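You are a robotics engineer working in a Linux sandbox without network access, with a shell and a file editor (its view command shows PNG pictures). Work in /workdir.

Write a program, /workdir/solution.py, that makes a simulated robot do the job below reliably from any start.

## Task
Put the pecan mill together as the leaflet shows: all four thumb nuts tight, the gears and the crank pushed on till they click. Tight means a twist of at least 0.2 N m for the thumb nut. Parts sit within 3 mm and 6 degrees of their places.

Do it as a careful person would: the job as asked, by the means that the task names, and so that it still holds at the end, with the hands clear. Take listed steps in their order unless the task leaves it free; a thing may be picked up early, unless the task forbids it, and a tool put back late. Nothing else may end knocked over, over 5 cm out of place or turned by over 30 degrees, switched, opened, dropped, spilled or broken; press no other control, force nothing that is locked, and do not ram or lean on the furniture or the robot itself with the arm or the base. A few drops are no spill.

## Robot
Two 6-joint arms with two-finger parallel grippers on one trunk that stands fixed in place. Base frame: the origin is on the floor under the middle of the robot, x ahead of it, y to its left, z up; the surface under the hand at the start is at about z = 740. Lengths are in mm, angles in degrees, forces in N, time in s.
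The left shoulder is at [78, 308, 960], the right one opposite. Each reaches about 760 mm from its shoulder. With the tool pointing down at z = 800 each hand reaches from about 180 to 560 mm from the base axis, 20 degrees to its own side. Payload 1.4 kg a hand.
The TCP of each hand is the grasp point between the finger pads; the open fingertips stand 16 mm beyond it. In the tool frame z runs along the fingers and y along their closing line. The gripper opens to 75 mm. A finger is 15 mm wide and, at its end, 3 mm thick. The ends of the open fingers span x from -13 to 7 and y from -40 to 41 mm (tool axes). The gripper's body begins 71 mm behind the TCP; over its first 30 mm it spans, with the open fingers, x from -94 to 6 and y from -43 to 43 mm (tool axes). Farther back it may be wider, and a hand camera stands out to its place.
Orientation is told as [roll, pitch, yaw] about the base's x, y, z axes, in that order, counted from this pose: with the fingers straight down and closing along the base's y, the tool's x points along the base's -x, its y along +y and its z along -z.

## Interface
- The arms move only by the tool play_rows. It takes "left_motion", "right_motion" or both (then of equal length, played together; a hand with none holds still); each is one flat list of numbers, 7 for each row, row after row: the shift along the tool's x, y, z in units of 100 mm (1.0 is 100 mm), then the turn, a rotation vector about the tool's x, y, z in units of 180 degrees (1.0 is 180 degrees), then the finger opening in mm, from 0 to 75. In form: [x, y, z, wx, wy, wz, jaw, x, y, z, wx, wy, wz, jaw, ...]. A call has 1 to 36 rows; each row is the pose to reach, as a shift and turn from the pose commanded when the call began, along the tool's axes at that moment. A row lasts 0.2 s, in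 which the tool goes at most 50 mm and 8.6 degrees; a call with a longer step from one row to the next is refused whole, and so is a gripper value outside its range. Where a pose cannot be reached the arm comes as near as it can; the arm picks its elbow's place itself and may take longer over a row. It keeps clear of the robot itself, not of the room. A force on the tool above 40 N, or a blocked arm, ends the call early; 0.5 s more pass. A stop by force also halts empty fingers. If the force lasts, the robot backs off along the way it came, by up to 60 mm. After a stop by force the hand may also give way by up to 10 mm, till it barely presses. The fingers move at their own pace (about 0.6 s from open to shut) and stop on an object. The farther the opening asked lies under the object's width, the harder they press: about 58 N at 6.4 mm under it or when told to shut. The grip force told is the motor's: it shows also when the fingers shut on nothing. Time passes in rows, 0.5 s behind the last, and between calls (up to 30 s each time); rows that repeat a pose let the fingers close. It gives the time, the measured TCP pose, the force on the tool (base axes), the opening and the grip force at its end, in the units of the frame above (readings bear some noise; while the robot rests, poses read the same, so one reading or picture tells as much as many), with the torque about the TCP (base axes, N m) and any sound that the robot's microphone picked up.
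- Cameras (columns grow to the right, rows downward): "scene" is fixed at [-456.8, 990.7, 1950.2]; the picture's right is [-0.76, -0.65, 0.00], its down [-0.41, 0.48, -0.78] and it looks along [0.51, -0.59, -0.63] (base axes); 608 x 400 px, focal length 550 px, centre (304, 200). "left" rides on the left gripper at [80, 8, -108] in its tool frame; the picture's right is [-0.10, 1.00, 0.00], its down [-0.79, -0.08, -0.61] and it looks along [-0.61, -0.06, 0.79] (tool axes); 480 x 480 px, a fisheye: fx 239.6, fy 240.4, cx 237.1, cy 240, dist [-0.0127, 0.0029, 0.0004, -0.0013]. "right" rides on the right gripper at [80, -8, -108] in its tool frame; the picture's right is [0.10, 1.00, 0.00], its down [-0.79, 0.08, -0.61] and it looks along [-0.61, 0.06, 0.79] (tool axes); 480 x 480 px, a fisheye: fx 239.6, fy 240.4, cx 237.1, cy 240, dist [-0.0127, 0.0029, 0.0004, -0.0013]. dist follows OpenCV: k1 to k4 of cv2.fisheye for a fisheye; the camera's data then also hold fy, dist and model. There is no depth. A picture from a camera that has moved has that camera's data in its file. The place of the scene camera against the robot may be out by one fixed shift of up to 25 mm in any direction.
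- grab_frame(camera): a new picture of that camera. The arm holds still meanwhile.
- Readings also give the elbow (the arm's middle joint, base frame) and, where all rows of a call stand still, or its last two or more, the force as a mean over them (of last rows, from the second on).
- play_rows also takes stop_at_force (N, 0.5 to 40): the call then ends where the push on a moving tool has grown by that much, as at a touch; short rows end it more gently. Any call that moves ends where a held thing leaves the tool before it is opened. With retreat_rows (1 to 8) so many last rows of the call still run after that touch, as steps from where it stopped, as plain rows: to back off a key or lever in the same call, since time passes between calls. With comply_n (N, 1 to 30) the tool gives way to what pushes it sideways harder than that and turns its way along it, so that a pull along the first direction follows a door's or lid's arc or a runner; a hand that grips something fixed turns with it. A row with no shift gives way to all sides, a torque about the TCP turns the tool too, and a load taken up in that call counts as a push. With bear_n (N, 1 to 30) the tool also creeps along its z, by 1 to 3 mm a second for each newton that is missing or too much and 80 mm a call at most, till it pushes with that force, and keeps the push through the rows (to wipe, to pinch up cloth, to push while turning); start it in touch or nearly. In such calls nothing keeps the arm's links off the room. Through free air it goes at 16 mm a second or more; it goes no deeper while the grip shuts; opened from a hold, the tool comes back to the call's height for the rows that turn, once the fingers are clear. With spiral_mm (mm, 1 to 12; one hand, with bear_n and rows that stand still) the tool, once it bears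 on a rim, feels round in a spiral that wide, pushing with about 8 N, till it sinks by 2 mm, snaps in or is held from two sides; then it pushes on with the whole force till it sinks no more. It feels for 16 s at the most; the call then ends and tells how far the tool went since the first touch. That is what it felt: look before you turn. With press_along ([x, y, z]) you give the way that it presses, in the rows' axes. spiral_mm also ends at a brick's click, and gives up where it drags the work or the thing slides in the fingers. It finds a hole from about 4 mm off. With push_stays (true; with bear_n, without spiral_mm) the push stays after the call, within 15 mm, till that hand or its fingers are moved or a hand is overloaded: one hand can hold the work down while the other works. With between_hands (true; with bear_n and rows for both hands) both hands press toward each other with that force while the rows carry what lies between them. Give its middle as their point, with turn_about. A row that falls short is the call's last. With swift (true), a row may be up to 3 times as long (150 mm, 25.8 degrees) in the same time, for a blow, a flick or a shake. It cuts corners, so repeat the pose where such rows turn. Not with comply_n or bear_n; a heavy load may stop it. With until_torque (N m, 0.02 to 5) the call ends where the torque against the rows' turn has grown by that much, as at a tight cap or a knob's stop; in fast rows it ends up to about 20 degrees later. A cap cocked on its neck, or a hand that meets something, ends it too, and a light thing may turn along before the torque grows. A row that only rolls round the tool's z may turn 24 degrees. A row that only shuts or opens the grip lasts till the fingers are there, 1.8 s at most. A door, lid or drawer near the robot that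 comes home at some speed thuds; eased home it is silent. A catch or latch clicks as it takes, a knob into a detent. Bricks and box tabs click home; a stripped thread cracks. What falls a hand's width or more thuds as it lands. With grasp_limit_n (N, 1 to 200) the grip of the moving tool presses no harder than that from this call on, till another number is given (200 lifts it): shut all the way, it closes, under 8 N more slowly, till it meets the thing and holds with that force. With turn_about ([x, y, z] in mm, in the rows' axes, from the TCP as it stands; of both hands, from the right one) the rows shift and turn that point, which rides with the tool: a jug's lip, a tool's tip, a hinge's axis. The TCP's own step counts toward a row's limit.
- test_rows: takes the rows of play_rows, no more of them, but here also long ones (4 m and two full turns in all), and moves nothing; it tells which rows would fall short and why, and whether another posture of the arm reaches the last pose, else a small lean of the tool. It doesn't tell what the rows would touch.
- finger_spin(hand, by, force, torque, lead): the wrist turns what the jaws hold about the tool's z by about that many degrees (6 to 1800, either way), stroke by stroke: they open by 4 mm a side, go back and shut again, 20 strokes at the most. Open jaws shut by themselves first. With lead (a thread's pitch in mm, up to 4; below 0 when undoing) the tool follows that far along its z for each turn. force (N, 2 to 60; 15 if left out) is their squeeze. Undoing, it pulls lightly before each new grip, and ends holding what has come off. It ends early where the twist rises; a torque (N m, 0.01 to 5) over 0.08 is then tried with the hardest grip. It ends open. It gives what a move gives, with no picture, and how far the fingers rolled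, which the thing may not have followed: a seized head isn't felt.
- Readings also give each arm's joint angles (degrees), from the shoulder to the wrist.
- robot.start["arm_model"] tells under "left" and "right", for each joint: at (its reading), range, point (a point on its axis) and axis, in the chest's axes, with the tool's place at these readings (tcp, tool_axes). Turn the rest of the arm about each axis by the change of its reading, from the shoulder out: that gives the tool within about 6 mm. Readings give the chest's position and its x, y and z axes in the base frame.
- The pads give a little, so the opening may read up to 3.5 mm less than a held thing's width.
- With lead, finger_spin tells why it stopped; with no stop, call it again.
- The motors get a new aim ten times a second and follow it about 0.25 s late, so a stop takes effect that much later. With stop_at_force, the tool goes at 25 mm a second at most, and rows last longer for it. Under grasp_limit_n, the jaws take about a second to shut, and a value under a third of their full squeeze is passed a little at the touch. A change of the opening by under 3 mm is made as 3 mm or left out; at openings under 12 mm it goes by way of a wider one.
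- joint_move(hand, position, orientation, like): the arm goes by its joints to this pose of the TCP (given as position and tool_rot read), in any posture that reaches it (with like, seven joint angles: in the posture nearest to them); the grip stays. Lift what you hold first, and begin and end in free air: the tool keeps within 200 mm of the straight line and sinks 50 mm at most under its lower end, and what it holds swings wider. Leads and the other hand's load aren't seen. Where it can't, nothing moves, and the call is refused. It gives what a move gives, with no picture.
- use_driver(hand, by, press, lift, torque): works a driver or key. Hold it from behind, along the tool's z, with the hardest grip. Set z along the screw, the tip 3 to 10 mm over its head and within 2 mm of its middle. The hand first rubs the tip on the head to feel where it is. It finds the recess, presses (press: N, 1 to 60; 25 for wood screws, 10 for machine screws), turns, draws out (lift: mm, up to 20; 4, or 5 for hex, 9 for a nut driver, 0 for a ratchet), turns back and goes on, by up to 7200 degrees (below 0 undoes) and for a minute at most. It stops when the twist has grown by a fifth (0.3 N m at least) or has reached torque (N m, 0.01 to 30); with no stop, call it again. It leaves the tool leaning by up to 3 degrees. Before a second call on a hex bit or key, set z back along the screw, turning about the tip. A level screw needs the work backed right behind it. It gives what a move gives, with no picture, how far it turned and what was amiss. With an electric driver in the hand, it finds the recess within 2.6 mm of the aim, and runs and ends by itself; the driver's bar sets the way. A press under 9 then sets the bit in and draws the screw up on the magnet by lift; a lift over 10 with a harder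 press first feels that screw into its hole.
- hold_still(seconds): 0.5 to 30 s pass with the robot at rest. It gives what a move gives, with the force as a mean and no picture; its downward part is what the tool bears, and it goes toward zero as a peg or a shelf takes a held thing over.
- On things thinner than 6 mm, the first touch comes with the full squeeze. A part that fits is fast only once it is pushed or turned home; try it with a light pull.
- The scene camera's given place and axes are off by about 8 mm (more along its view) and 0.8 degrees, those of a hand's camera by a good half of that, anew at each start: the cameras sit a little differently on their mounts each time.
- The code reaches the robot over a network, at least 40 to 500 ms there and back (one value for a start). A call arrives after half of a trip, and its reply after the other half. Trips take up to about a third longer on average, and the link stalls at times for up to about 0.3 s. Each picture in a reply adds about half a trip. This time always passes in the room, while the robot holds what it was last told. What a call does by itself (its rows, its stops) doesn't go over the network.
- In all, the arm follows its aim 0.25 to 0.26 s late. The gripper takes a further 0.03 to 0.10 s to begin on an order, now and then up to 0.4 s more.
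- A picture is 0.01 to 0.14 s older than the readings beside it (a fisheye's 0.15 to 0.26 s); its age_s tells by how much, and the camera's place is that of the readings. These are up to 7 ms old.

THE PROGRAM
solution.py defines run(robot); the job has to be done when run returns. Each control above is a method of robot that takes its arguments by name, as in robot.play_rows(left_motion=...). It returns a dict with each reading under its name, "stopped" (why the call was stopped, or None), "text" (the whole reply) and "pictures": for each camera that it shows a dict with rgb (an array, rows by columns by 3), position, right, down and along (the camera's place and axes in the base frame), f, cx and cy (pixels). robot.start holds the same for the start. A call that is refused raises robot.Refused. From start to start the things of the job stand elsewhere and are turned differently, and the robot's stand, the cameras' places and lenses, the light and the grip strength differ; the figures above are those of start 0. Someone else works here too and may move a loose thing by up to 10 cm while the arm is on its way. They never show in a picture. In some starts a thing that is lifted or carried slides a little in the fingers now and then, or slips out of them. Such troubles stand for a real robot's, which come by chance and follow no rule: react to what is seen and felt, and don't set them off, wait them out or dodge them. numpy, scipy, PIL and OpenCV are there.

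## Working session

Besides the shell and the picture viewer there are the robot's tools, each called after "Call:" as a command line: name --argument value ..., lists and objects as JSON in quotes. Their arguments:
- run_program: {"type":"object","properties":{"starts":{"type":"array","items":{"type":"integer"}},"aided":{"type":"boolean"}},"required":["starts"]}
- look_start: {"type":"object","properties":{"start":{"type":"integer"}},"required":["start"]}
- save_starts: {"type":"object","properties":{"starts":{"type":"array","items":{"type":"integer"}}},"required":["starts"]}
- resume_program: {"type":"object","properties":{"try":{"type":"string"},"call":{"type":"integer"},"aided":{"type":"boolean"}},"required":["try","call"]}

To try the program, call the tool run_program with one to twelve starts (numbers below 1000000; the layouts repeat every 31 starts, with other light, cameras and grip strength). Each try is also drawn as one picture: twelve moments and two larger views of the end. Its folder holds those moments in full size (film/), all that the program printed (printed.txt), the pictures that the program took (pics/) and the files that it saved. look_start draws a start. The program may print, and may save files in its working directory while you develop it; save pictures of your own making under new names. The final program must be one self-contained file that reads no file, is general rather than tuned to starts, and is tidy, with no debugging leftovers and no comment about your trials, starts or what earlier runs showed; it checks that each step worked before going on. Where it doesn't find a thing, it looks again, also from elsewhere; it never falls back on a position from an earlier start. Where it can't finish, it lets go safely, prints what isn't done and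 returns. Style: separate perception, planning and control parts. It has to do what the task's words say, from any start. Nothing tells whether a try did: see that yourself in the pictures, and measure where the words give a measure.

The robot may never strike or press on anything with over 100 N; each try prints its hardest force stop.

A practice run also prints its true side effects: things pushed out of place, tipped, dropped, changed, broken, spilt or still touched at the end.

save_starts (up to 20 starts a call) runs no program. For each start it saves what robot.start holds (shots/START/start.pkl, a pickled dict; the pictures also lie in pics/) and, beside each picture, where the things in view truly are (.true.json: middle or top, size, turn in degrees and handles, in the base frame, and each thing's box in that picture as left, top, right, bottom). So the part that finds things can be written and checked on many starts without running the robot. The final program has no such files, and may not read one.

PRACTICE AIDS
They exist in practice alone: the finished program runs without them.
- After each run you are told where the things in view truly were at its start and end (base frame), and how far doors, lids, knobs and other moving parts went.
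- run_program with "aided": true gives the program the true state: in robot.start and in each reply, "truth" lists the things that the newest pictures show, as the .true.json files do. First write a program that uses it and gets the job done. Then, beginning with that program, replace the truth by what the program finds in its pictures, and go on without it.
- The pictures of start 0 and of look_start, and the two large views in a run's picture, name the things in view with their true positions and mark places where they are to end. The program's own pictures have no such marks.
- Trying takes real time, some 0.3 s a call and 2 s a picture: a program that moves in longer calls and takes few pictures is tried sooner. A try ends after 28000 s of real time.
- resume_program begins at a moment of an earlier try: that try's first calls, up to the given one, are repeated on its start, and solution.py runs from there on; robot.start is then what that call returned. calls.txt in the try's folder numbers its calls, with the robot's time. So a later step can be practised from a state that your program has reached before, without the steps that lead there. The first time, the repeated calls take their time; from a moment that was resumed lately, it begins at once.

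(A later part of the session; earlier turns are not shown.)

```bash
cd /workdir; cat src/60_control*; cat dev/tl.sh; cat dev/w.py
```

```text
# ---------------------------------------------------------------- control: one arm

FRICTION = np.array([0.22, 0.7, 0.42, 0.45, 0.45, 0.45])  # degrees by which each joint trails its aim


class Trouble(Exception):
    """A step has not worked out."""


class Stopped(Trouble):
    """The robot has ended a move early."""


class NoWay(Trouble):
    """A hand cannot get to a pose."""


class OutOfReach(Trouble):
    """The hands cannot work at a seat as the mill stands."""


class Awkward(Trouble):
    """A step has not worked out in a way that the arm's posture may have to do with."""


class MillAstray(Trouble):
    """The mill does not show where it should."""


class PartAstray(Trouble):
    def __init__(self, part):
        super().__init__(f"the {part.kind.name} is not where it was")
        self.part = part


class Link:
    """The robot, with its newest readings and the sounds that it has heard."""

    def __init__(self, robot):
        self.robot, self.reply, self.heard = robot, robot.start, ""

    def play(self, **arguments):
        """Plays rows. Gives why they have ended early, if they have."""
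        self.reply = self.robot.play_rows(**arguments)
        self.heard += "".join(line for line in self.reply["text"].splitlines() if "heard" in line)
        count_call(self.reply)  #D
        return self.reply["stopped"] or next((line for line in self.reply["text"].splitlines() if "out of reach" in line), None)

    @property
    def clicked(self):
        return "snap" in self.heard or "click" in self.heard

    def move(self, hand, tool, joints):
        """Sends a hand to a pose by its joints. False if the robot refuses."""
        angles = Rotation.from_matrix(tool[:3, :3] * (-1, 1, -1)).as_euler("xyz", degrees=True)
        try:
            self.reply = self.robot.joint_move(hand=hand, position=tool[:3, 3].tolist(), orientation=angles.tolist(),
                                               like=np.insert(joints, 2, 0).tolist())
        except self.robot.Refused:
            log("  refused", str(sys.exc_info()[1])[:150])  #D
            return False
        count_call(self.reply)  #D
        return not self.reply["stopped"]

    def picture(self, camera):
        count_call(None)  #D
        return self.robot.grab_frame(camera=camera)["pictures"][camera]


class Hand:
    """One arm and its gripper. Poses are true ones.

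    Rows count from `aim`, which is what the soft joints were last told. It is `adrift` while it is known but roughly.
    """

    def __init__(self, link, name):
        self.link, self.name, self.side, self.jaw, self.hold = link, name, SIDES[name], OPEN, None
        self.aim, self.goal, self.adrift, self.trim = self.joints, self.joints, True, np.zeros(6)
        self.bumps, self.lookouts = [], []  # joint positions at which it has been stopped, and from which it has looked round
        self.arm = Arm(self.side, inv(self.read_pose) @ camera_pose(link.reply["pictures"][name]))

    def read(self, what):
        return np.array(self.link.reply[f"{self.name}_{what}"], float)

    @property
    def read_pose(self):
        rotation = Rotation.from_euler("xyz", self.read("tool_rot"), degrees=True).as_matrix()
        return pose(self.read("position"), rotation * (-1, 1, -1))

    @property
    def joints(self):
        told = np.delete(self.read("joint angles"), 2)
        return told + np.clip(np.nan_to_num(solve(self.side, self.read_pose) - told), -0.05, 0.05)

    @property
    def tool(self):
        return self.arm.tool(self.joints)

    @property
    def lag(self):
        return gap(self.tool, self.arm.tool(self.goal))[0]

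    @property
    def width(self):
        return float(self.read("grip_width"))

    def twist(self, axis):
        """The torque that the hand bears about the z axis of a pose."""
        lever = (self.tool - axis)[:3, 3] / 1000
        return (self.read("wrist_torque") + np.cross(lever, self.read("force"))) @ axis[:3, 2]

    def rows(self, aims, jaws):
        here = inv(chain(self.side, self.aim)[1])
        steps = pose_step(here @ chain(self.side, np.array(aims))[1])
        return np.c_[steps / (100, 100, 100, 180, 180, 180), jaws].ravel().tolist()

    def fine_steps(self, aims, last, millimetres=48.0, degrees=8.4):
        """For each aim the steps through joint space, each short enough for a row, that lead to it."""
        steps = []
        for aim in aims:
            for count in range(1, 200):
                way = last + np.linspace(0, 1, count + 1)[:, None] * (aim - last)
                tools = chain(self.side, way)[1]
                far, wide = gap(tools[:-1], tools[1:])
                if far.max() < millimetres and wide.max() < degrees:
                    break
            steps.append(way[1:])
            last = aim
        return steps

    def play(self, aims, jaw=None):
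        """Runs through joint aims, with one opening for all or for each."""
        steps = self.fine_steps(np.clip(aims, LIMITS[:, 0], LIMITS[:, 1]), self.aim)
        jaws = np.broadcast_to(np.clip(self.jaw if jaw is None else jaw, 0, OPEN), len(steps))
        aims, jaws = np.vstack(steps), np.repeat(jaws, [len(s) for s in steps])
        for k in range(0, len(aims), 36):
            rows = slice(k, k + 36)
            stop = self.link.play(**{f"{self.name}_motion": self.rows(aims[rows], jaws[rows])})
            if stop:
                log("  STOP", self.name, "at", self.joints, "rows", aims[rows][0], aims[rows][-1], [l for l in self.link.reply["text"].splitlines() if "reach" in l or "stop" in l][:2])  #D
                self.note_stop(stop, np.vstack([self.aim, aims[rows]]), jaws[rows])
                raise Stopped(f"the {self.name} arm stopped: {stop}")
            self.aim, self.jaw = aims[rows][-1], float(jaws[rows][-1])

    def note_stop(self, stop, aims, jaws):
        """Works out what the arm has last been told when rows through some aims have ended early."""
        row = min(int(re.findall(r"row (\d+)", f"{stop} row {len(jaws)}")[0]), len(jaws))
        self.aim, self.goal, self.jaw, self.adrift = self.joints, self.joints, float(jaws[row - 1]), True
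        if not self.link.reply["stopped"]:  # the row has fallen short
            way = np.linspace(aims[row - 1], aims[row], 11)
            self.aim = way[np.linalg.norm(way - self.joints, axis=1).argmin()]
        self.anchor(self.straining(self.joints, np.zeros(3)))

    def anchor(self, aim):
        """Sets an aim near by outright, if the robot allows it."""
        if self.link.move(self.name, chain(self.side, aim)[1], aim):
            log("  anchor", self.name, self.aim - aim, self.joints - aim)  #D
            self.aim, self.adrift = aim, False

    def straining(self, joints, force, torque=(0, 0, 0)):
        """The aim at which the arm bears its load at a joint position, and exerts a force and a torque."""
        if np.isnan(joints).any():
            raise Awkward(f"the {self.name} arm is too short")
        weight, centre = self.hold.load if self.hold else (0.0, np.zeros(3))
        lever = chain(self.side, joints)[1][:3, :3] @ centre / 1000
        return strained(self.side, joints, force + weight * Z, torque + np.cross(lever, weight * Z)) + self.trim

    def follow(self, way, force=(0, 0, 0), jaw=None):
        """Runs through joint positions, aiming beyond each by the joints' friction."""
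        aims, at, lead = [], self.joints, np.zeros(6)
        for joints in way:
            moving = abs(joints - at) > 0.08
            at, lead = np.where(moving, joints, at), np.where(moving, np.sign(joints - at) * FRICTION, lead)
            aims.append(self.straining(joints, force) + lead)
        self.goal = np.array(way[-1])
        self.play(aims, jaw)

    def travel(self, waypoints, jaw=None, pace=35.0):
        """Goes through joint waypoints, so many mm a row, slowing down at each. The fingers move on the later half of the way."""
        self.trim, way = np.zeros(6), [self.goal]
        if self.adrift:
            self.anchor(self.straining(self.joints, np.zeros(3)))
        for steps in self.fine_steps(waypoints, self.goal, pace, pace / 5.4):
            way += list(steps[:-1])
            way += [way[-1] + (steps[-1] - way[-1]) * share for share in (0.55, 0.8, 0.93, 1.0)]
        self.follow(way[1:], jaw=None if jaw is None else np.where(np.arange(1, len(way)) < len(way) / 2, self.jaw, jaw))
        if self.adrift or self.lag > 15:
            self.anchor(self.aim)
        if self.lag > 30:
            self.goal = self.joints
            raise Stopped(f"the {self.name} arm is held back")

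    def retrace(self, waypoints):
        """Takes note of where the arm has been stopped on a way, and goes back a little along it."""
        steps = np.vstack([joint_line(a, b) for a, b in zip(waypoints, waypoints[1:])])
        self.bumps.append(self.joints)
        self.travel([steps[max(np.linalg.norm(steps - self.joints, axis=1).argmin() - 8, 0)]], pace=14)

    def glide(self, *tools, pace=4.0, **options):
        """Moves the tool straight through poses, so many mm a row."""
        way = []
        for start, end in zip([self.arm.tool(self.goal), *tools], tools):
            far, wide = gap(start, end)
            way += [blend(start, end, s) for s in np.linspace(0, 1, int(max(far, 2 * wide) / pace) + 2)[1:]]
        self.follow(self.arm.joints(np.array(way + way[-1:])), **options)

    def arrive(self, tool, way_in, within=0.8):
        """Comes to a pose along a short way, again and again, trimming the aim by what it misses."""
        across = np.eye(3) - 0.75 * np.outer(unit(way_in), unit(way_in))
        for _ in range(4):
            self.glide(shift(*-way_in) @ tool, tool, pace=3)
            if np.linalg.norm(across @ (self.tool - tool)[:3, 3]) < within:
                break
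            self.trim = np.clip(self.trim + 0.8 * (self.goal - self.joints), -1, 1)

    def lean(self, tool, force, torque=(0, 0, 0)):
        """Builds up a push at a pose."""
        goal = self.arm.joints(tool)
        last, aim, self.goal = self.aim, self.straining(goal, force, torque), goal
        self.play([last + (aim - last) * min(1, k / 4) for k in range(1, 7)])

    def relax(self):
        """Stops pushing, where the hand is."""
        self.trim = np.zeros(6)
        with suppress(Stopped):
            self.lean(self.tool, np.zeros(3))

    def grip(self, jaw):
        self.play([self.aim] * 2, jaw)

    def withdraw(self, distance=50.0):
        """Draws back along the fingers, as far as the arm allows."""
        tools = backed(self.arm.tool(self.goal)[None], np.linspace(0, distance, 11))[0]
        free = (leeway(self.arm.joints(tools)) > 0) & (clearance(carried(tools, hand_balls(OPEN)), [(ROBOT, np.eye(4))], floor=0) > -3)
        with suppress(Stopped):
            self.glide(tools[max(np.cumprod(free).sum() - 1, 0)], pace=6)

    def release(self, jaw):
        """Lets go of something that stands firm, and draws back."""
        self.relax()
        with suppress(Stopped):
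            self.grip(jaw)
        self.withdraw()

    def look(self):
        return View(self.link.picture(self.name), self.arm, self.width)


class Hold:
    """A part in a hand: the grip as it was meant, as it was taken, and as the newest picture shows it."""

    def __init__(self, arm, part, grip, miss):
        self.arm, self.part, self.kind, self.meant = arm, part, part.kind, grip
        self.taken = grip.tool @ step_pose(miss * (1, 0, 1, 0, 1, 0))  # shutting fingers centre a part and square it
        self.grip, self.cost, self.matches, self.lost = grip._replace(tool=self.taken), 0.0, [], False
        self.doubt = 2.0 if part.kind in (WHITE, BLUE) else 1.0  # bearings show only their narrow sides

    @property
    def load(self):
        return self.kind.weight, apply(inv(self.grip.tool), self.kind.shape.centre)
#!/bin/bash
# tl.sh run from to  : log lines between times, without the dull ones
awk -v a=$2 -v b=$3 '$1>=a && $1<=b' /workdir/runs/$1/log.txt | grep -v -E "^\s*[0-9]+\s+(${4:-stroke|in|drag|out}) " | cut -c1-${5:-170}
# dev wrapper
import pickle,time,traceback,glob,io,sys
np.set_printoptions(precision=1,suppress=True,linewidth=250)
class DEV: calls=0; t=0; pics=0; shop=None; truth={}; resume=None; skip=(); aided=False; last=None
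class DevStop(BaseException): pass
def count_call(reply):
    DEV.calls+=1
    if reply: DEV.t=reply['time']; DEV.t0=getattr(DEV,'t0',DEV.t)
    if reply and DEV.t-DEV.t0>getattr(DEV,'limit',2700): raise DevStop('time')
def _f(x):
    if isinstance(x,(list,tuple)): return '['+' '.join(_f(y) for y in x)+']'
    if isinstance(x,np.ndarray): return '['+' '.join(f'{v:.1f}' for v in x.ravel())+']'
    return str(x)
def log(*a,trace=False):
    s=f'{DEV.t:5.0f} '+' '.join(_f(x) for x in a)
    if trace: s+=' @'+'>'.join(f.name for f in traceback.extract_tb(sys.exc_info()[2])[1:])
    open('log.txt','a').write(s+'\n')
    if a[0]=='TROUBLE':
        DEV.troubles=getattr(DEV,'troubles',0)+1
        if DEV.troubles>getattr(DEV,'patience',9): raise DevStop('troubles')
def note(v,tag,*items):
    im=cv2.resize(np.clip(v.rgb[:,:,::-1]*1.15,0,255).astype(np.uint8),None,fx=2,fy=2,interpolation=cv2.INTER_CUBIC)
    for k,it in enumerate(items):
        p,t=visible_edges(v,it[0],it[1],it[2] if len(it)>2 else ())
        for u,w in (v.project(apply(it[1],p))+.5)*2-.5: cv2.circle(im,(int(u*8),int(w*8)),5,[(0,255,0),(255,255,0),(255,0,255)][k%3],-1,cv2.LINE_AA,3)
    cv2.putText(im,f'{DEV.t:.0f} {tag}',(5,25),0,.8,(255,255,255),2); cv2.imwrite(f'n{DEV.t:04.0f}_{DEV.pics:03d}.jpg',im,[1,80]); DEV.pics+=1
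def _truth(shop,names):
    if not DEV.aided: return []
    DEV.calls+=1; t=shop.link.robot.grab_frame(camera='scene')['truth']; t=t['things'] if isinstance(t,dict) else t
    return [x for x in t if any(n in x['name'] for n in names)]
def true_mill_now(shop): return [(t['centre'],t['yaw'],t['tilt']) for t in _truth(shop,['mill frame'])]
def true_seat(shop,seat,stop):
    T=_truth(shop,['mill frame',seat.kind.name]); f=[t for t in T if 'frame' in t['name']]
    if not f: return ''
    W=flat_pose(*f[0]['centre'][:2],f[0]['yaw'],740)@shift(0,4,0); want=apply(stop,seat.kind.shape.centre)
    c=[(apply(inv(W),t['centre']),round(wrap(t['yaw']-f[0]['yaw'])),t['tilt'],t['foot_top_z']) for t in T if t is not f[0]]
    return ['TRUE',min(c,key=lambda c:np.linalg.norm(c[0]-want))] if c else ''
def true_all(shop,kind): return [(t['centre'],t['yaw'],t['tilt']) for t in _truth(shop,[kind.name])]
def true_nut(shop,seat): return true_seat(shop,seat,seat.place)
def _named():
    G=globals(); N={n:v for n,v in G.items() if isinstance(v,(Kind,Seat,Shape))}
    for k,s in enumerate(LEAFLET): N[f'L{k}']=s
    for n,v in list(N.items()):
        if isinstance(v,Kind): N[n+'.shape']=v.shape
    N.update({n:v for n,v in G.items() if isinstance(v,type)and v.__module__==Kind.__module__}); return N
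def _save(shop,k):
    ids={id(v):n for n,v in _named().items()}; ids[id(shop.link.robot)]='robot'
    class P(pickle.Pickler):
        def persistent_id(s,o): return ids.get(id(o))
    r=shop.link.reply; shop.link.reply={k:v for k,v in r.items() if k not in('pictures','truth')}
    import zlib; b=io.BytesIO(); P(b).dump((shop,DEV.calls)); open(f'state{k:02d}.z','wb').write(zlib.compress(b.getvalue(),1)); shop.link.reply=r
def _load(robot,fn):
    import zlib; N=_named(); N['robot']=robot
    class U(pickle.Unpickler):
        def persistent_load(s,n): return N[n]
    return U(io.BytesIO(zlib.decompress(open(fn,'rb').read()))).load()
def dev_begin(robot,shop,left):
    DEV.aided='truth' in robot.start; DEV.n=len(left)
    if DEV.resume:
        run_,k=DEV.resume; shop,DEV.calls=_load(robot,glob.glob(f'/workdir/runs/{run_}*/state{k:02d}.z')[0]); left=left[k:]
    return shop,left
def dev_step(shop,left):
    while left[0][1].__name__ in DEV.skip and len(left)>1: left.pop(0)
    if DEV.n-len(left)==2 and getattr(DEV,'drops',0) and int(abs(sum(shop.link.robot.start['left_position']))*10)%DEV.drops==0: dev_drops(shop)
    k=DEV.n-len(left); log('STEP',k,left[0][0],'calls',DEV.calls,'cpu',round(time.process_time()))
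    if k: _save(shop,k)
    if k==getattr(DEV,'until',99): dev_end(shop); raise Trouble('dev stop')
def dev_drops(shop):
    b=shop.bench; _print('DROPTEST')
    for kind in (NUT,BLACK_GEAR,GUARD,NUT):
        try:
            cand=[(any_picks(shop.arms,p,b.obstacles(p)+b.clutter),p) for p in b.loose if p.kind is kind and p.place[2,2]>.99]
            holds=min((h for h,p in cand if h),key=lambda h:h[0].cost,default=None)
            if not holds: continue
            hand=take(shop,holds[0]); room=b.room([],footprint((LANE,b.mill))); ok=(CELLS[...,0]>300)&(CELLS[...,0]<560)&(abs(CELLS[...,1]-250*hand.side)<220)
            spot=CELLS[np.unravel_index((room*ok).argmax(),room.shape)]
            T=np.array([flat_pose(*spot,y,TABLE+95)@spin(X,a)@hand.hold.grip.tool for a in (110,80,60) for y in range(0,360,20)])
            s=strain(hand.arm,T[:,None],OPEN,b.obstacles()+b.clutter,8)+np.arange(len(T))//18*3
            if s.min()<np.inf: shop.go(hand,T[s.argmin()])
            log('DROP',kind.name,spot,s.argmin()//18); hand.grip(hand.width+15); hand.hold=None; hand.play([hand.aim]*8); log('  fell',true_all(shop,kind))
            shop.search([hand.tool[:3,3]])
        except Trouble as e:
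            log('DROPTROUBLE',e)
            with suppress(Trouble): recover(shop,[e])
def dev_attempt(shop,left):
    try: attempt(shop,*left[0][1:])
    except Trouble as e:
        log('FAILED',left[0][0],e); _print('FAILED',left[0][0],str(e)[:80]); DEV.troubles=0; DEV.failed=getattr(DEV,'failed',0)+1
        if DEV.failed>2 or not shop.bench: raise
    left.pop(0); return True
def dev_end(shop):
    import resource; log('END cpu',round(time.process_time()),'MB',resource.getrusage(0).ru_maxrss//1024)
_print=print
def print(*a):
    if not str(a[0]).startswith('Trying'): _print(str(a[0])[:(160 if not str(a[0]).startswith(' ') else 700)])
_Shop=Shop; _run=run
def run(robot):
    global Shop
    if DEV.resume:
        i=Shop.__init__; Shop.__init__=lambda s,r:None
    try: _run(robot)
    except DevStop as e: log('DEVSTOP',e); print('DEVSTOP',e); dev_end(None)
    except Exception: log('CRASH',traceback.format_exc()); print(traceback.format_exc()[-600:])
```

```bash
cd /workdir; for r in 143 144 147 149 150 153; do echo "== $r"; grep -E "STEP|TROUBLE|FAILED" runs/043_start$r/log.txt | awk '/STEP/{s=$0; next} {if(s!=""){print substr(s,1,60); s=""}; print substr($0,1,150)}'; done
```

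```text
== 143
 1515 STEP 9 putting the blue bearing in calls 620 cpu 94
 1544 TROUBLE the left arm stopped: stopped in row 15 (left hand): the held thing left the tool; the commanded pose is now the measured one @put_in>in
 2136 TROUBLE the left arm stopped: stopped in row 5 (left hand): the held thing left the tool; the commanded pose is now the measured one @put_in>fet
 3127 STEP 15 putting the thumb nut in calls 1135 cpu 238
 3170 TROUBLE the left arm stopped: stopped in row 4 (left hand): the held thing left the tool; the commanded pose is now the measured one @put_in>ins
 4033 STEP 19 putting the black gear in calls 1400 cpu 252
 4073 TROUBLE the black gear sits askew in the right hand @put_in>insert>take_aim>check_hold
 4222 TROUBLE the black gear sits askew in the right hand @put_in>insert>take_aim>check_hold
 4739 STEP 23 putting the hopper lid in calls 1688 cpu 274
 4747 TROUBLE the hopper lid is not where it was @put_in>fetch>take>close_in
== 144
  406 STEP 5 putting the white bearing in calls 180 cpu 42
  421 TROUBLE the left arm stopped: stopped in row 4 (left hand): the force on the tool passed its limit at 40 N (the readings are from after the stop
  544 STEP 6 putting the black roller in calls 244 cpu 46
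  595 TROUBLE the fingers have missed the black roller @put_in>fetch>regrasp>hand_over>seize
  625 TROUBLE the fingers have missed the black roller @put_in>fetch>regrasp>hand_over>seize
  630 TROUBLE the black roller has slid in the fingers @put_in>fetch>regrasp>hand_over
  726 TROUBLE the fingers have missed the black roller @put_in>fetch>regrasp>hand_over>seize
  731 TROUBLE the black roller has slid in the fingers @put_in>fetch>regrasp>hand_over
  843 STEP 7 putting the silver roller in calls 396 cpu 66
  897 TROUBLE the fingers have missed the silver roller @put_in>fetch>regrasp>hand_over>seize
  981 TROUBLE the silver roller has slid in the fingers @put_in>insert>take_aim
 1077 STEP 9 putting the blue bearing in calls 521 cpu 79
 1096 TROUBLE the left arm stopped: stopped in row 19 (left hand): the held thing left the tool; the commanded pose is now the measured one @put_in>fe
 1617 STEP 13 putting the thumb nut in calls 724 cpu 93
 1629 TROUBLE the thumb nut lies a little elsewhere @put_in>fetch>take>close_in
 1633 TROUBLE the thumb nut lies a little elsewhere @put_in>fetch>take>close_in
 1761 STEP 14 tightening the thumb nut calls 800 cpu 96
 1806 TROUBLE the thumb nut does not come tight @screw_down
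 1828 TROUBLE the thumb nut does not come tight @screw_down
 1959 TROUBLE the mill is not where it was @recover>stand_mill>drag>grasp_mill>look_at_mill
 2150 TROUBLE the thumb nut does not come tight @screw_down
 2179 TROUBLE the thumb nut does not come tight @screw_down
 2258 TROUBLE the right arm stopped: stopped in row 6 (right hand): the arm was blocked; the commanded pose is now the measured one @recover>stand_mil
 3143 STEP 19 putting the black gear in calls 1279 cpu 175
 3143 TROUBLE no hand reaches the black gear's place @put_in>fetch>make_way
 3283 TROUBLE the mill does not come to its place @recover>stand_mill
 3310 TROUBLE the right arm stopped: stopped in row 7 (right hand): the held thing left the tool; the commanded pose is now the measured one @put_in>f
 3512 STEP 20 putting the brass gear in calls 1459 cpu 239
 3512 TROUBLE no hand reaches the brass gear's place @put_in>fetch>make_way
== 147
  331 STEP 3 sliding the catch box home calls 140 cpu 36
  352 TROUBLE the catch box does not slide home @slide_box_home
  376 TROUBLE the catch box does not slide home @slide_box_home
  448 TROUBLE the fingers have missed the mill @recover>stand_mill>drag>grasp_mill
  451 TROUBLE the left hand finds no way @slide_box_home>go
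  933 STEP 9 putting the blue bearing in calls 424 cpu 61
  986 TROUBLE the blue bearing lies a little elsewhere @put_in>fetch>take>close_in
 1755 STEP 15 putting the thumb nut in calls 701 cpu 71
 1775 TROUBLE the right arm stopped: stopped in row 10 (right hand): the arm was blocked (hand on something outside); the commanded pose is now the me
 1850 TROUBLE the thumb nut lies a little elsewhere @put_in>fetch>take>close_in
 2504 STEP 19 putting the black gear in calls 929 cpu 79
 2519 TROUBLE the black gear is not where it was @put_in>fetch>take>close_in
 2655 STEP 20 putting the brass gear in calls 1003 cpu 85
 2672 TROUBLE the brass gear is not where it was @put_in>fetch>take>close_in
 2710 TROUBLE the brass gear is not where it was @put_in>fetch>take>close_in
 2927 TROUBLE no good grip on the brass gear is to be had @put_in>fetch
 3040 TROUBLE the right arm stopped: stopped in row 7 (right hand): the held thing left the tool; the commanded pose is now the measured one @recover>
 3221 TROUBLE no good grip on the brass gear is to be had @put_in>fetch
 3379 TROUBLE the mill does not come to its place @recover>stand_mill
 3572 TROUBLE no good grip on the brass gear is to be had @put_in>fetch
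 3649 TROUBLE the mill does not come to its place @recover>stand_mill
 3690 TROUBLE the brass gear is not where it was @put_in>fetch>take>close_in
 3940 TROUBLE no good grip on the brass gear is to be had @put_in>fetch
 4018 TROUBLE the mill does not come to its place @recover>stand_mill
 4236 STEP 21 putting the crank in calls 1641 cpu 501
 4302 TROUBLE the left arm stopped: stopped in row 5 (left hand): the held thing left the tool; the commanded pose is now the measured one @put_in>ins
== 149
  846 STEP 11 putting the thumb nut in calls 412 cpu 60
  896 TROUBLE the thumb nut sits askew in the left hand @put_in>insert>take_aim>check_hold
 2176 STEP 19 putting the black gear in calls 829 cpu 76
 2203 TROUBLE the fingers have missed the black gear @put_in>fetch>take>seize
 2206 TROUBLE the black gear lies a little elsewhere @put_in>fetch>take>close_in
 2221 TROUBLE the black gear lies a little elsewhere @put_in>fetch>make_way>rake_in>close_in
 2293 TROUBLE the fingers have missed the black gear @put_in>fetch>take>seize
 2297 TROUBLE the black gear lies a little elsewhere @put_in>fetch>take>close_in
 2740 STEP 23 putting the hopper lid in calls 1116 cpu 93
 2746 TROUBLE the hopper lid is not where it was @put_in>fetch>take>close_in
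== 150
  201 STEP 1 standing the frame within reach calls 64 cpu 27
  370 TROUBLE the thumb nut sits askew in the right hand @stand_mill>move_aside>set_aside>lay_down>check_hold
 1492 STEP 9 putting the blue bearing in calls 594 cpu 93
 1807 TROUBLE the blue bearing does not go in @put_in>insert
 3391 STEP 19 putting the black gear in calls 1168 cpu 113
 3448 TROUBLE the black gear sits askew in the right hand @put_in>insert>take_aim>check_hold
 3848 STEP 21 putting the crank in calls 1342 cpu 125
 4049 TROUBLE the crank does not click @put_in>press_home
== 153
 2552 STEP 23 putting the hopper lid in calls 1024 cpu 87
 2562 TROUBLE the hopper lid is not where it was @put_in>fetch>take>close_in
```

```bash
cd /workdir; cat src/54_millplan* src/50_planning*
```

```text
# ---------------------------------------------------------------- planning: where the mill should stand

Shove = namedtuple("Shove", "way in_the_way kept_free")
BASE = Shape([box((-100, 100), (-76, 64), (0, FLOOR))])
LANE = Shape([box((-45, 45), (-190, -76), (0, FLOOR))])  # where the catch box is brought in
HARD_SEATS = [*WHITE_SEATS, *ROLLER_SEATS, *PRESS_SEATS, BOX_PUSH, BOX_START, *BLUE_SEATS, *NUT_SEATS]


def first_seat(kind):
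    return BOX_START if kind is BOX else next(seat for seat in LEAFLET if seat.kind is kind)


def within_reach(arms, mill, limit, done):
    """True if the hands get at all seats but those that are done, with some room to spare before the chest."""
    def obstacles(seat):
        return [(ROBOT, shift(x=10))] + before(seat, mill)[1:]

    done = [*done, BOX_START, BOX_PUSH] if BOX_SEAT in done else done
    return (all(seat_costs(arms, seat, mill, obstacles(seat))[:, seat.kind.handy | (seat.kind is CRANK)].min()
                - grip_costs(seat.kind)[seat.serving].min() < limit for seat in HARD_SEATS if seat not in done)
            and all(plan_sweep(arms, seat, mill, obstacles(seat)).arm for seat in NUT_SEATS if PRESS_SEATS[0] not in done))


def stranded(arms, bench, mill):
    """The loose parts that the mill, standing at a place, will keep the hands from when their turn comes."""
    return [part for part in bench.loose if gap(part.place, mill)[0] < 300
            and not any_picks(arms, part, before(first_seat(part.kind), mill) + bench.cradles)]


def plan_aside(arms, bench, holds, mill, kept_free, least=1.0):
    """Where to lay a part that must not stay where it is, with the mill to stand at a place."""
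    part = holds[0].part
    seat = first_seat(part.kind)
    onward = np.minimum(seat_costs(arms, seat, mill, before(seat, mill)), np.where(part.kind.handy, 6, np.inf))
    room = bench.room([part], kept_free)
    for clutter in (bench.clutter, []):
        obstacles = bench.obstacles(part) + before(seat, mill)[1:] + clutter
        put = plan_rest(arms, holds, onward, room, (part.place[:2, 3] + (380, 0)) / 2, obstacles, least)
        if put.hold:
            return put
    return NO_PUT


def stretch(mills):
    """By how much the mill stands too far from the shoulders, or its front too near the chest or averted, at a rough count."""
    def spans(*places):
        return np.array([[(mills @ place)[:, :2, 3] - arm_base(side)[:2] for place in places] for side in SIGNS])

    far = np.linalg.norm(spans(*[seat.place for seat in WHITE_SEATS + ROLLER_SEATS]), axis=-1).min(axis=0).max(axis=0)
    studs, front = spans(*[seat.place for seat in NUT_SEATS]), spans(shift(y=-300))[:, 0]
    behind = np.sum(unit(studs) * mills[:, :2, 0], axis=-1) * np.sign(STUDS)[:, :1]
    nuts = (np.linalg.norm(studs, axis=-1) - np.interp(behind, (-0.5, 0, 0.5), (600, 545, 475))).min(axis=0).max(axis=0)
    facing = np.sum(unit(front) * mills[:, :2, 1], axis=-1).max(axis=0)
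    return np.max([far - 525, nuts, 4 * (138 - front[0, :, 0]), -900 * (facing + 0.5), 4 * (350 - mills[:, 0, 3])], axis=0)


def flat_ways(start, goal):
    """Ways over the bench between two places: shifting and turning at once, or one after the other."""
    step, angle = goal[:3, 3] - start[:3, 3], wrap(yaw_of(goal) - yaw_of(start))
    shares = np.linspace(0, 1, int(np.linalg.norm(step) / 20 + abs(angle) / 10) + 2)
    late, early = np.clip(2 * shares - 1, 0, 1), np.clip(2 * shares, 0, 1)
    for shifts, turns in ((shares, shares), (early, late), (late, early)):
        way = np.tile(start, (len(shares), 1, 1))
        way[:, :3, 3] += shifts[:, None] * step
        way[:, :3, :3] = Rotation.from_rotvec(np.radians(angle * turns)[:, None] * Z).as_matrix() @ start[:3, :3]
        yield way


def flat_distance(shape, places, points):
    """For each place of an oblong shape, the distance of points on the bench from it."""
    local = (points - places[:, None, :2, 3]) @ places[:, :2, :2]
    return np.maximum(shape.corners[:, :2].min(0) - local, local - shape.corners[:, :2].max(0)).max(axis=-1)


def shoves(bench, goals, covered):
    """For each goal of the mill that nothing fixed bars, the cheapest way there with the parts that lie in it."""
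    barred = np.any([footprint(cradle) for cradle in bench.cradles] + [covered], axis=0)
    brink = distance_transform_edt(~bench.top) > 24 / CELL
    rims = [cells & ~cv2.erode(np.uint8(cells), np.ones((3, 3))).astype(bool) for cells in (barred, brink)]
    groups = [CELLS[rim][::2] for rim in rims] + [apply(part.place, part.kind.balls[::8, :3])[:, :2] for part in bench.loose]
    points, owner = np.vstack(groups), np.repeat(np.arange(len(groups)), [len(group) for group in groups])
    near = np.linalg.norm(points - bench.mill[:2, 3], axis=1) < 480
    points, owner = points[near], owner[near]
    needed = np.minimum(12, flat_distance(BASE, bench.mill[None], points)[0] - 2)
    in_lane = ~np.isin(owner, [1] + [2 + k for k, part in enumerate(bench.loose) if part.kind is BOX])
    for index, goal in enumerate(goals):
        lane = set(owner[in_lane & (flat_distance(LANE, goal[None], points)[0] < np.where(owner, 6, -6))])
        options = []
        for way in flat_ways(bench.mill, goal) if 0 not in lane else ():
            hit = lane | set(owner[flat_distance(BASE, way, points).min(axis=0) < needed])
            if not hit & ({0, 1} | {2 + k for k, part in enumerate(bench.loose) if part in bench.fixed}):
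                options.append((index, way, [bench.loose[k - 2] for k in hit]))
        if options:
            yield min(options, key=lambda option: len(option[2]))


def shove_along(way, in_the_way):
    swept = [footprint((BASE, a), (BASE, b)) for a, b in zip(way, way[1:])] + [footprint((LANE, way[-1]))]
    return Shove(way, in_the_way, np.any(swept, axis=0))


def plan_shove(arms, bench, goal, drags):
    """A way for the mill to where the hands reach all its seats; it may also stay. After some drags to a goal, near it will do."""
    if goal is not None:
        far, wide = gap(bench.mill, goal)
        limit = 2.4 + 1.1 * drags if far > 6 or wide > 3 else 8
        there = far < 14 + 2 * drags and wide < 6 and within_reach(arms, bench.mill, limit, bench.seated)
        for covered in (bench.covered, bench.covered & False):
            for _, way, in_the_way in shoves(bench, np.array([bench.mill, goal][not there:]), covered):
                return shove_along(way, in_the_way)
    goals = np.array([bench.mill] + [flat_pose(x, y, yaw, TABLE) for x in range(360, 500, 15) for y in range(-250, 270, 25)
                                     for yaw in range(-225, 50, 15)])
    far, wide = gap(bench.mill, goals)
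    costs = (far + wide > 0) + far / 150 + wide / 60 + np.maximum(stretch(goals) + 20, 0) / 20
    costs += sum(5 * (np.add(*gap(place, goals) * np.array([[1], [2]])) < 60) for place in bench.shunned)
    order = np.argsort(np.where(stretch(goals) < 20, costs, np.inf))[:1300]
    for covered, limit in ((bench.covered, 2.4), (bench.covered, 5), (bench.covered & False, 5)):
        options = sorted(shoves(bench, goals[order], covered), key=lambda option: costs[order[option[0]]] + 0.8 * len(option[2]))
        for _, way, in_the_way in options[:20]:
            if within_reach(arms, way[-1], limit, bench.seated) and (
                    limit > 3 or not any(part.kind in ROLLERS for part in stranded(arms, bench, way[-1]))):
                return shove_along(way, in_the_way)
    return None


def plan_drag(arms, bench, way, clutter):
    """The arm and the grip that take the mill the farthest along a way, and how many of its places that covers."""
    best, obstacles = (np.inf, None, None, 0), [(ROBOT, np.eye(4))] + bench.things(*bench.seated)[1:] + clutter
    tools = np.array([grip.tool for grip in MILL.grips])
    tipping = max(abs(unit((inv(a) @ b)[:3, 3])[1]) for a, b in zip(way, way[1:])) * (tools[:, 2, 3] - 112) / 8
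    for arm in arms:
        costs = strain(arm, backed(way[0] @ tools, (0, 20, 50)), 30, bench.obstacles() + clutter) + grip_costs(MILL)
        for count in range(2, len(way) + 1):
            step = np.concatenate([(way[count - 2] @ tools)[:, None], backed(way[count - 1] @ tools, (0, 45))], axis=1)
            costs = np.maximum(costs, strain(arm, step, 30, obstacles, 4.0) + grip_costs(MILL))
            rating = (costs + tipping).min() - 10 * count / len(way)
            if rating < best[0]:
                best = rating, arm, MILL.grips[(costs + tipping).argmin()], count
    return best[1:]
# ---------------------------------------------------------------- planning: clearances, grips and routes

ROBOT = Shape([Piece(p.corners) for p in [box((-90, 171), (-455, 455), (810, 910)), box((-80, 85), (-90, 90), (890, 1700))]
               + [barrel(80, (890, 1040), arm_base(side)[:2]) for side in SIGNS]])  # with the distance that it keeps from itself
BARRED = 1e4  # the cost of a step that is not clear


class Balls:
    """Balls as an obstacle."""

    def __init__(self, balls):
        self.balls = balls
        self.corners = np.vstack([balls[:, :3] - balls[:, 3:], balls[:, :3] + balls[:, 3:]])

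    def depth(self, points):
        return (cdist(points, self.balls[:, :3]) - self.balls[:, 3]).min(axis=1)


def arm_balls(side, joints):
    """Balls along the forearm and the wrist, and round the wrist's motor."""
    stations, radii = (1, 1.25, 1.5, 1.75, 2, 2.5, 3.5, 4), (52, 52, 52, 52, 52, 52, 36, 37)
    centres = np.maximum(1 - abs(np.subtract.outer(stations, range(5))), 0) @ chain(side, joints)[0]
    return np.concatenate([centres, np.broadcast_to(np.c_[list(radii)], centres.shape[:-1] + (1,))], axis=-1)


def arm_body(side, joints, tool, balls, margin=20.0):
    """An arm with its hand's balls as an obstacle to the other arm. The robot keeps a margin round the bulky parts."""
    balls = np.vstack([carried(tool, balls), arm_balls(side, joints)])
    balls[:, 3] += margin * (balls[:, 3] > 12.5)
    return Balls(balls), np.eye(4)


def clearance(balls, obstacles, enough=30.0, floor=TABLE):
    """For each set of balls its least distance from the bench top and the obstacles (shapes with their places)."""
    least = np.minimum(enough, (balls[..., 2] - balls[..., 3]).min(axis=-1) - floor)
    low, high = (balls[..., :3] - balls[..., 3:]).min(axis=1) - enough, (balls[..., :3] + balls[..., 3:]).max(axis=1) + enough
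    for shape, place in obstacles:
        corners = apply(place, shape.corners)
        sets = np.flatnonzero((least > -3) & np.all((low < corners.max(0)) & (high > corners.min(0)), axis=1))
        if len(sets):
            local, radii = apply(inv(place), balls[sets, :, :3]), balls[sets, :, 3]
            room = np.maximum(shape.corners.min(0) - local, local - shape.corners.max(0)).max(axis=-1) - radii
            near = room < least[sets, None]
            room[near] = np.maximum(room[near], shape.depth(local[near]) - radii[near])
            least[sets] = np.minimum(least[sets], room.min(axis=-1))
    return least


def strain(arm, ways, jaw, obstacles, least=1.0):
    """How awkward each way (a row of tool poses) is for an arm: infinite where it cannot be gone."""
    joints = arm.joints(ways)
    room = leeway(joints).min(axis=-1) - np.where(np.ptp(joints, axis=-2).max(axis=-1) > 70, 99, 0)
    free = np.where(room > max(1.5 + least, 0.5), 30.0, -99.0)
    for k in range(ways.shape[1]):
        left = np.flatnonzero(free > least)
        for some in np.array_split(left, len(left) // 200 + 1) if len(left) else ():
            balls = np.concatenate([carried(ways[some, k], hand_balls(jaw)), arm_balls(arm.side, joints[some, k])], axis=1)
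            free[some] = np.minimum(free[some], clearance(balls, obstacles))
    return np.where(free > least, 8 / np.maximum(room, 1) + 4 / np.maximum(free - least + 1.5, 1), np.inf)


def shifted(tools, steps):
    """Each tool pose moved by each of the steps (base axes)."""
    return np.array([shift(*step) for step in steps]) @ tools[:, None]


def backed(tools, distances):
    """Each tool pose drawn back along its fingers by each of the distances."""
    return tools[:, None] @ np.array([shift(z=-d) for d in distances])


def joint_line(a, b):
    """Joint positions, two degrees apart, from one to another."""
    return np.linspace(a, b, int(abs(np.subtract(b, a)).max() / 2) + 2)


def route(arm, start, goal, balls, obstacles, bumps, chance, laden):
    """Joint waypoints to a goal that keep a hand's balls clear, and by how much their room falls short of ample.

    Bumps are joint positions at which the arm has been stopped. A laden hand keeps low. The waypoints are None if no way is found.
    """
    def room(joints):
        free = clearance(np.concatenate([carried(arm.tool(joints), balls), arm_balls(arm.side, joints)], axis=1), obstacles)
        return np.min([free] + [2 * abs(joints - bump).max(axis=1) - 6 for bump in bumps], axis=0)

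    @lru_cache(maxsize=None)
    def rate(a, b):
        steps = joint_line(a, b)
        needs = np.min([end + 1.5 * abs(steps - joints).max(axis=1) - 2 for end, joints in zip(ends, (start, goal))], axis=0)
        free = room(steps)
        lack = np.maximum(np.minimum(needs, 25) - free, 0)
        high = np.maximum(arm.tool(steps)[:, 2, 3] - max(ceiling, TABLE + 110), 0).sum() / 25 if laden else 0
        return np.sum(lack ** 2) / 4 + high + BARRED * np.sum(free < np.minimum(needs, 4)), lack.max()

    def cost(way, limit=np.inf):
        total = np.linalg.norm(np.diff(way, axis=0), axis=1).sum() + 10 * len(way)
        for leg in sorted(zip(way, way[1:]), key=lambda leg: np.linalg.norm(np.subtract(*leg))):
            total += rate(*leg)[0] if total < limit else 0
        return total

    def exits(end):
        tool = arm.tool(end)
        steps = [70 * Z, 150 * Z, 220 * Z, -70 * tool[:3, 2], 150 * Z - 70 * unit((tool[:3, 3] - arm_base(arm.side)) * (1, 1, 0))]
        legs = [[end - lift * np.eye(6)[1]] for lift in (8, 18, 32)]
        legs += [arm.joints(shifted(tool[None], [step / 2, step])[0]) for step in steps]
        return [[end]] + [[end, *leg] for leg in legs if leeway(np.array(leg)).min() > min(2, leeway(end))]

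    def detour(way):
        k = chance.integers(1, len(way))
        joints = np.add(way[k - 1], chance.random() * np.subtract(way[k], way[k - 1]))
        joints += chance.normal((0, -0.7, 0, 0, 0, 0)) * chance.choice((5, 14))
        return [*way[:k], np.clip(joints, LIMITS[:, 0] + 3, LIMITS[:, 1] - 3), *way[k + chance.integers(1 + (k + 1 < len(way))):]]

    ends, ceiling, best = room(np.array([start, goal])), arm.tool(np.array([start, goal]))[:, 2, 3].max(), (np.inf, None)
    ways = [out + in_[::-1] for out in exits(start) for in_ in exits(goal)]
    for count in range(len(ways) + 200):
        if count >= len(ways) and best[0] < cost(best[1], 0) + (30 if count < len(ways) + 50 else BARRED):
            break
        way = [tuple(joints) for joints in (ways[count] if count < len(ways) else detour(best[1]))]
        best = min(best, (cost(way, best[0]), way), key=lambda option: option[0])
    return np.array(best[1][1:]) if best[0] < BARRED else None, max(rate(*leg)[1] for leg in zip(best[1], best[1][1:]))


SURVEY = np.array([[-28, 11, 99, 71, 90, -28], [-21, 40, 57, 71, 89, 59], [14, 38, 60, 67, 91, -76],
                   [42, 32, 68, 68, 91, -28], [26, 39, 58, 68, 89, 66], [21, 7, 103, 70, 90, 21]], float)
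PARK = np.array([-45, 0, 105, 70, 90, -15], float)
OVERHEAD = 955.0


Outlook = namedtuple("Outlook", "distances pitches lowest")
GAZE = Outlook((250, 300, 360), (-50, -35, -20, -5, 10), TABLE + 120)
CLOSE = GAZE._replace(distances=(170, 220, 280))
SIDELONG = Outlook((165, 195), (-57, -46, -35), TABLE + 55)


def lookouts(arm, target, outlook):
    """Joint positions at which a hand's camera sees a spot clear of the fingers."""
    sight = np.array([-0.31, 0, 0.95])
    tools = np.array([pose(target, turn(Z, yaw) @ turn(Y, 180 + pitch) @ turn(X, roll)) @ shift(*-far * sight - arm.mount[:3, 3])
                      for yaw in range(0, 360, 20) for pitch in outlook.pitches for roll in (-30, -15, 0, 15, 30)
                      for far in outlook.distances])
    joints = arm.joints(tools)
    balls = np.concatenate([carried(tools, hand_balls(75)), arm_balls(arm.side, joints)], axis=1)
    return joints[(leeway(joints) > 6) & ((balls[..., 2] - balls[..., 3]).min(axis=1) > outlook.lowest - 18)]


def spread_out(choices, taken, count):
    """So many of the choices, each as unlike the taken ones as can be."""
    taken = list(taken)
    for _ in range(count if len(choices) else 0):
        taken.append(choices[np.linalg.norm(choices[:, None] - np.array(taken), axis=2).min(axis=1).argmax()])
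        yield taken[-1]
```

```bash
cd /workdir; dev/tl.sh 043_start144 1617 2300 "drag|out|xx" 190 | head -120
```

```text
 1617 STEP 13 putting the thumb nut in calls 724 cpu 93
 1617 take thumb nut [568.0 -84.0 740.0] -1 cost 2.4 jaw 40 z [0.5 0.5 -0.6]
 1627   see thumb nut 1.05 [0.4 1.7 -0.6 0.1 0.1 0.0]
 1629   see thumb nut 0.72 [10.6 5.2 2.9 0.0 0.0 0.1]
 1629 TROUBLE the thumb nut lies a little elsewhere @put_in>fetch>take>close_in
 1631 take thumb nut [571.0 -71.0 743.0] -1 cost 2.0 jaw 40 z [0.4 0.7 -0.6]
 1633   see thumb nut 1.1 [-10.4 -9.2 -2.4 -0.0 0.2 -0.1]
 1633 TROUBLE the thumb nut lies a little elsewhere @put_in>fetch>take>close_in
 1636 take thumb nut [570.0 -85.0 741.0] -1 cost 2.3 jaw 40 z [0.2 0.7 -0.6]
 1638   see thumb nut 1.1 [-0.0 -1.1 -0.5 0.0 0.0 -0.0]
 1640   see thumb nut 1.0 [0.5 1.7 -0.3 0.0 -0.1 -0.0]
 1648   touch 4.0 1.5 [1.0 -1.6] [0.2 1.0 -0.2]
 1650   see again 0.93 [1.8 -3.8 -0.1]
 1658   shut [-0.5 -1.2 -0.1 0.2 -0.1 -0.0] w 24.1
 1660   held 0.82  [-1.3 0.9 -1.0 -0.5 -3.5 -1.0] w 24.1
 1660 insert thumb nut right z [0.4 0.7 -0.6]
 1664   held 0.66  [-0.3 0.1 0.1 0.4 -2.2 -0.6] w 24.1
 1664   mill right 0.65 [-3.9 -1.8 0.6 -0.3 0.5 0.3]
 1668   held 0.69  [-0.3 0.0 0.1 0.5 -2.3 -0.7] w 24.1
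 1668   mill right 0.66 [-3.9 -1.9 0.6 -0.4 0.4 0.4]
 1671   mouth [77.1 44.9 184.6] [TRUE [[71.9 55.5 184.0] 8 1 [915.0 933.0]]]
 1673   in 6.7 6.1 [0.3 -0.6 0.0]
 1674   in -1.9 3.1 [3.0 -3.4 0.0]
 1680   probe 0 3.1 [0.2 -4.1 -0.1]
 1688   probe 3 3.0 [-2.8 -4.2 -0.1]
 1696   probe -3 -6.4 [2.5 -0.8 -9.5]
 1698   in -3 -6.3 [0.6 -1.4 -0.0]
 1705   captive [9.9 1.4] [-0.9 6.2] -9.4
 1714   held 0.84  [-0.2 0.2 0.1 0.3 -2.5 -0.6] w 24.1
 1714   mill right 0.66 [-1.2 -0.7 0.8 -0.2 0.4 0.1]
 1720   aside 0.33 0.73 1.25 [3.9 0.1 -8.4 0.2 -0.4 -0.3]
 1734   held 0.87  [0.9 -0.0 -0.1 -0.3 -1.2 0.7] w 24.1
 1734   mill right 0.68 [-3.4 -2.0 0.3 -0.4 0.4 0.3]
 1736   mouth [73.9 43.3 186.8] [TRUE [[71.5 45.2 188.0] 8 3 [918.0 937.0]]]
 1738   in 8.9 8.5 [-0.0 0.8 0.0]
 1739   in 0.5 6.5 [1.6 -1.4 0.0]
 1745   probe 0 -1.5 [-2.7 -0.4 -8.0]
 1747   in -3 -1.7 [-1.5 0.8 -0.0]
 1754   captive [3.3 2.6] [0.7 1.0] -1.2
 1761   mill right 0.68 [-1.6 -0.9 0.6 -0.1 0.5 0.3]
 1761   confirm thumb nut 1.04 [-0.1 -0.5 -1.1 0.1 -1.8 0.0] [TRUE [[73.8 45.8 169.0] 14 0 [901.0 918.0]]]
 1761 STEP 14 tightening the thumb nut calls 800 cpu 96
 1761 screw right 6 tilt 40
 1764   mill right 0.64 [-2.3 -2.1 -0.7 -0.6 0.2 0.3]
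 1772   mill right 0.65 [-1.5 -1.3 1.4 -0.3 0.2 0.2]
 1782   stroke 0.1 -0.04 w 24.4
 1786   stroke 0.2 0.01 w 24.8
 1790   stroke 0.3 -0.0 w 24.8
 1794   stroke 0.4 0.02 w 25.5
 1798   STOP right at [23.8 54.4 40.7 65.8 55.8 -52.2] rows [28.6 39.0 72.7 35.8 79.6 -12.6] [28.9 37.7 74.0 34.3 79.6 -12.6] [stops so far: 1, the hardest at 40 N stopped in row 10 (right h
 1799   anchor right [-0.6 0.3 -0.4 -0.1 0.3 -0.4] [-0.3 0.6 -1.0 0.3 0.3 -0.5]
 1799   stroke 0.4 None w 22.2
 1806   mill right 0.63 [-2.9 -0.8 1.5 -0.3 0.3 0.3]
 1806   confirm thumb nut 1.01 [0.3 -0.1 -1.6 0.7 0.2 0.0] [TRUE [[73.8 45.8 169.0] -127 0 [901.0 918.0]]]
 1806 TROUBLE the thumb nut does not come tight @screw_down
 1808 screw right 6 tilt 40
 1810   mill right 0.64 [-3.2 0.6 1.2 -0.2 0.2 0.4]
 1812   mill right 0.65 [-3.3 -1.6 1.0 -0.4 0.3 0.4]
 1821   stroke 0.5 0.01 w 22.9
 1828   mill right 0.64 [-0.7 -0.4 1.9 -0.3 0.3 0.1]
 1828   confirm thumb nut 1.06 [0.5 -0.1 -1.6 0.8 0.0 0.0] [TRUE [[73.8 45.8 169.0] -144 0 [901.0 918.0]]]
 1828 TROUBLE the thumb nut does not come tight @screw_down
 1830 shove [375.0 100.0] -30 10 []
 1846   mill left 0.71 [6.6 6.8 1.8 0.8 -1.1 -0.4]
 1876   mill left 0.71 [4.5 9.0 1.6 1.1 -1.0 1.6]
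 1876 shove [375.0 100.0] -30 8 []
 1876 shove [360.0 25.0] -15 10 []
 1876 shove [390.0 150.0] -15 11 []
 1876 shove [360.0 75.0] 0 11 []
 1876 shove [420.0 -25.0] -45 6 []
 1876 shove [375.0 125.0] 15 13 []
 1876 shove [360.0 50.0] 30 14 []
 1876 shove [465.0 50.0] -120 9 []
 1909   mill left 0.67 [0.2 -1.2 0.9 1.0 -1.0 -0.6]
 1946   mill left 0.57 [-1.4 16.6 6.7 0.1 0.0 0.0]
 1946 shove [465.0 50.0] -120 5 []
 1959   mill right 0.4 [4.9 10.0 1.8 -0.2 0.3 7.5]
 1959 TROUBLE the mill is not where it was @recover>stand_mill>drag>grasp_mill>look_at_mill
 2114 screw right 8 tilt 40
 2124   mill right 0.64 [0.5 -1.2 0.6 -0.6 -0.0 -0.3]
 2132   mill right 0.64 [0.6 -0.4 0.9 -0.5 0.0 -0.3]
 2143   stroke 0.7 0.03 w 23.3
 2150   mill right 0.66 [1.0 -0.5 1.1 -0.5 -0.0 -0.2]
 2150   confirm thumb nut 1.04 [0.4 0.1 -1.5 1.0 0.4 0.0] [TRUE [[74.3 45.4 169.0] -164 0 [900.0 917.0]]]
 2150 TROUBLE the thumb nut does not come tight @screw_down
 2152 screw right 8 tilt 40
 2154   mill right 0.65 [-1.8 -2.0 0.8 -0.6 -0.0 0.0]
 2162   mill right 0.66 [-1.1 -1.9 0.7 -0.5 0.0 0.0]
 2172   stroke 0.8 -0.01 w 23.7
 2179   mill right 0.65 [0.6 -0.6 1.5 -0.5 0.1 -0.2]
 2179   confirm thumb nut 1.05 [0.4 0.1 -1.5 1.0 0.3 0.0] [TRUE [[74.3 45.4 169.0] 165 0 [900.0 917.0]]]
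 2179 TROUBLE the thumb nut does not come tight @screw_down
 2182 shove [465.0 50.0] -120 7 []
 2197   mill right 0.64 [-0.1 2.2 2.6 -0.5 0.5 -0.3]
 2214   mill right 0.67 [-0.1 -5.3 2.3 -0.3 0.3 2.7]
 2214 shove [465.0 50.0] -120 6 []
 2225   mill right 0.71 [-3.2 -2.0 2.5 -0.1 0.5 0.4]
 2251   STOP right at [20.5 37.3 134.7 -63.9 46.5 -9.1] rows [17.5 35.7 131.3 -67.5 58.3 -6.9] [18.4 34.9 133.8 -70.7 64.0 -5.8] [stops so far: 2, the hardest at 40 N stopped in row 6 (right
 2252   anchor right [0.0 0.0 0.0 0.0 0.0 0.0] [0.1 0.1 -0.0 0.0 -0.2 -0.1]
 2258 TROUBLE the right arm stopped: stopped in row 6 (right hand): the arm was blocked; the commanded pose is now the measured one @recover>stand_mill>drag>lean>play
 2260 screw right 12 tilt 30
 2266   mill right 0.65 [7.8 -9.8 1.6 -0.5 0.0 2.4]
 2271   mill right 0.64 [-0.6 -0.8 1.5 -0.5 0.1 -0.0]
 2284   stroke 1.0 0.0 w 25.9
 2291   stroke 1.3 -0.0 w 26.3
 2297   stroke 1.5 -0.04 w 25.5
```

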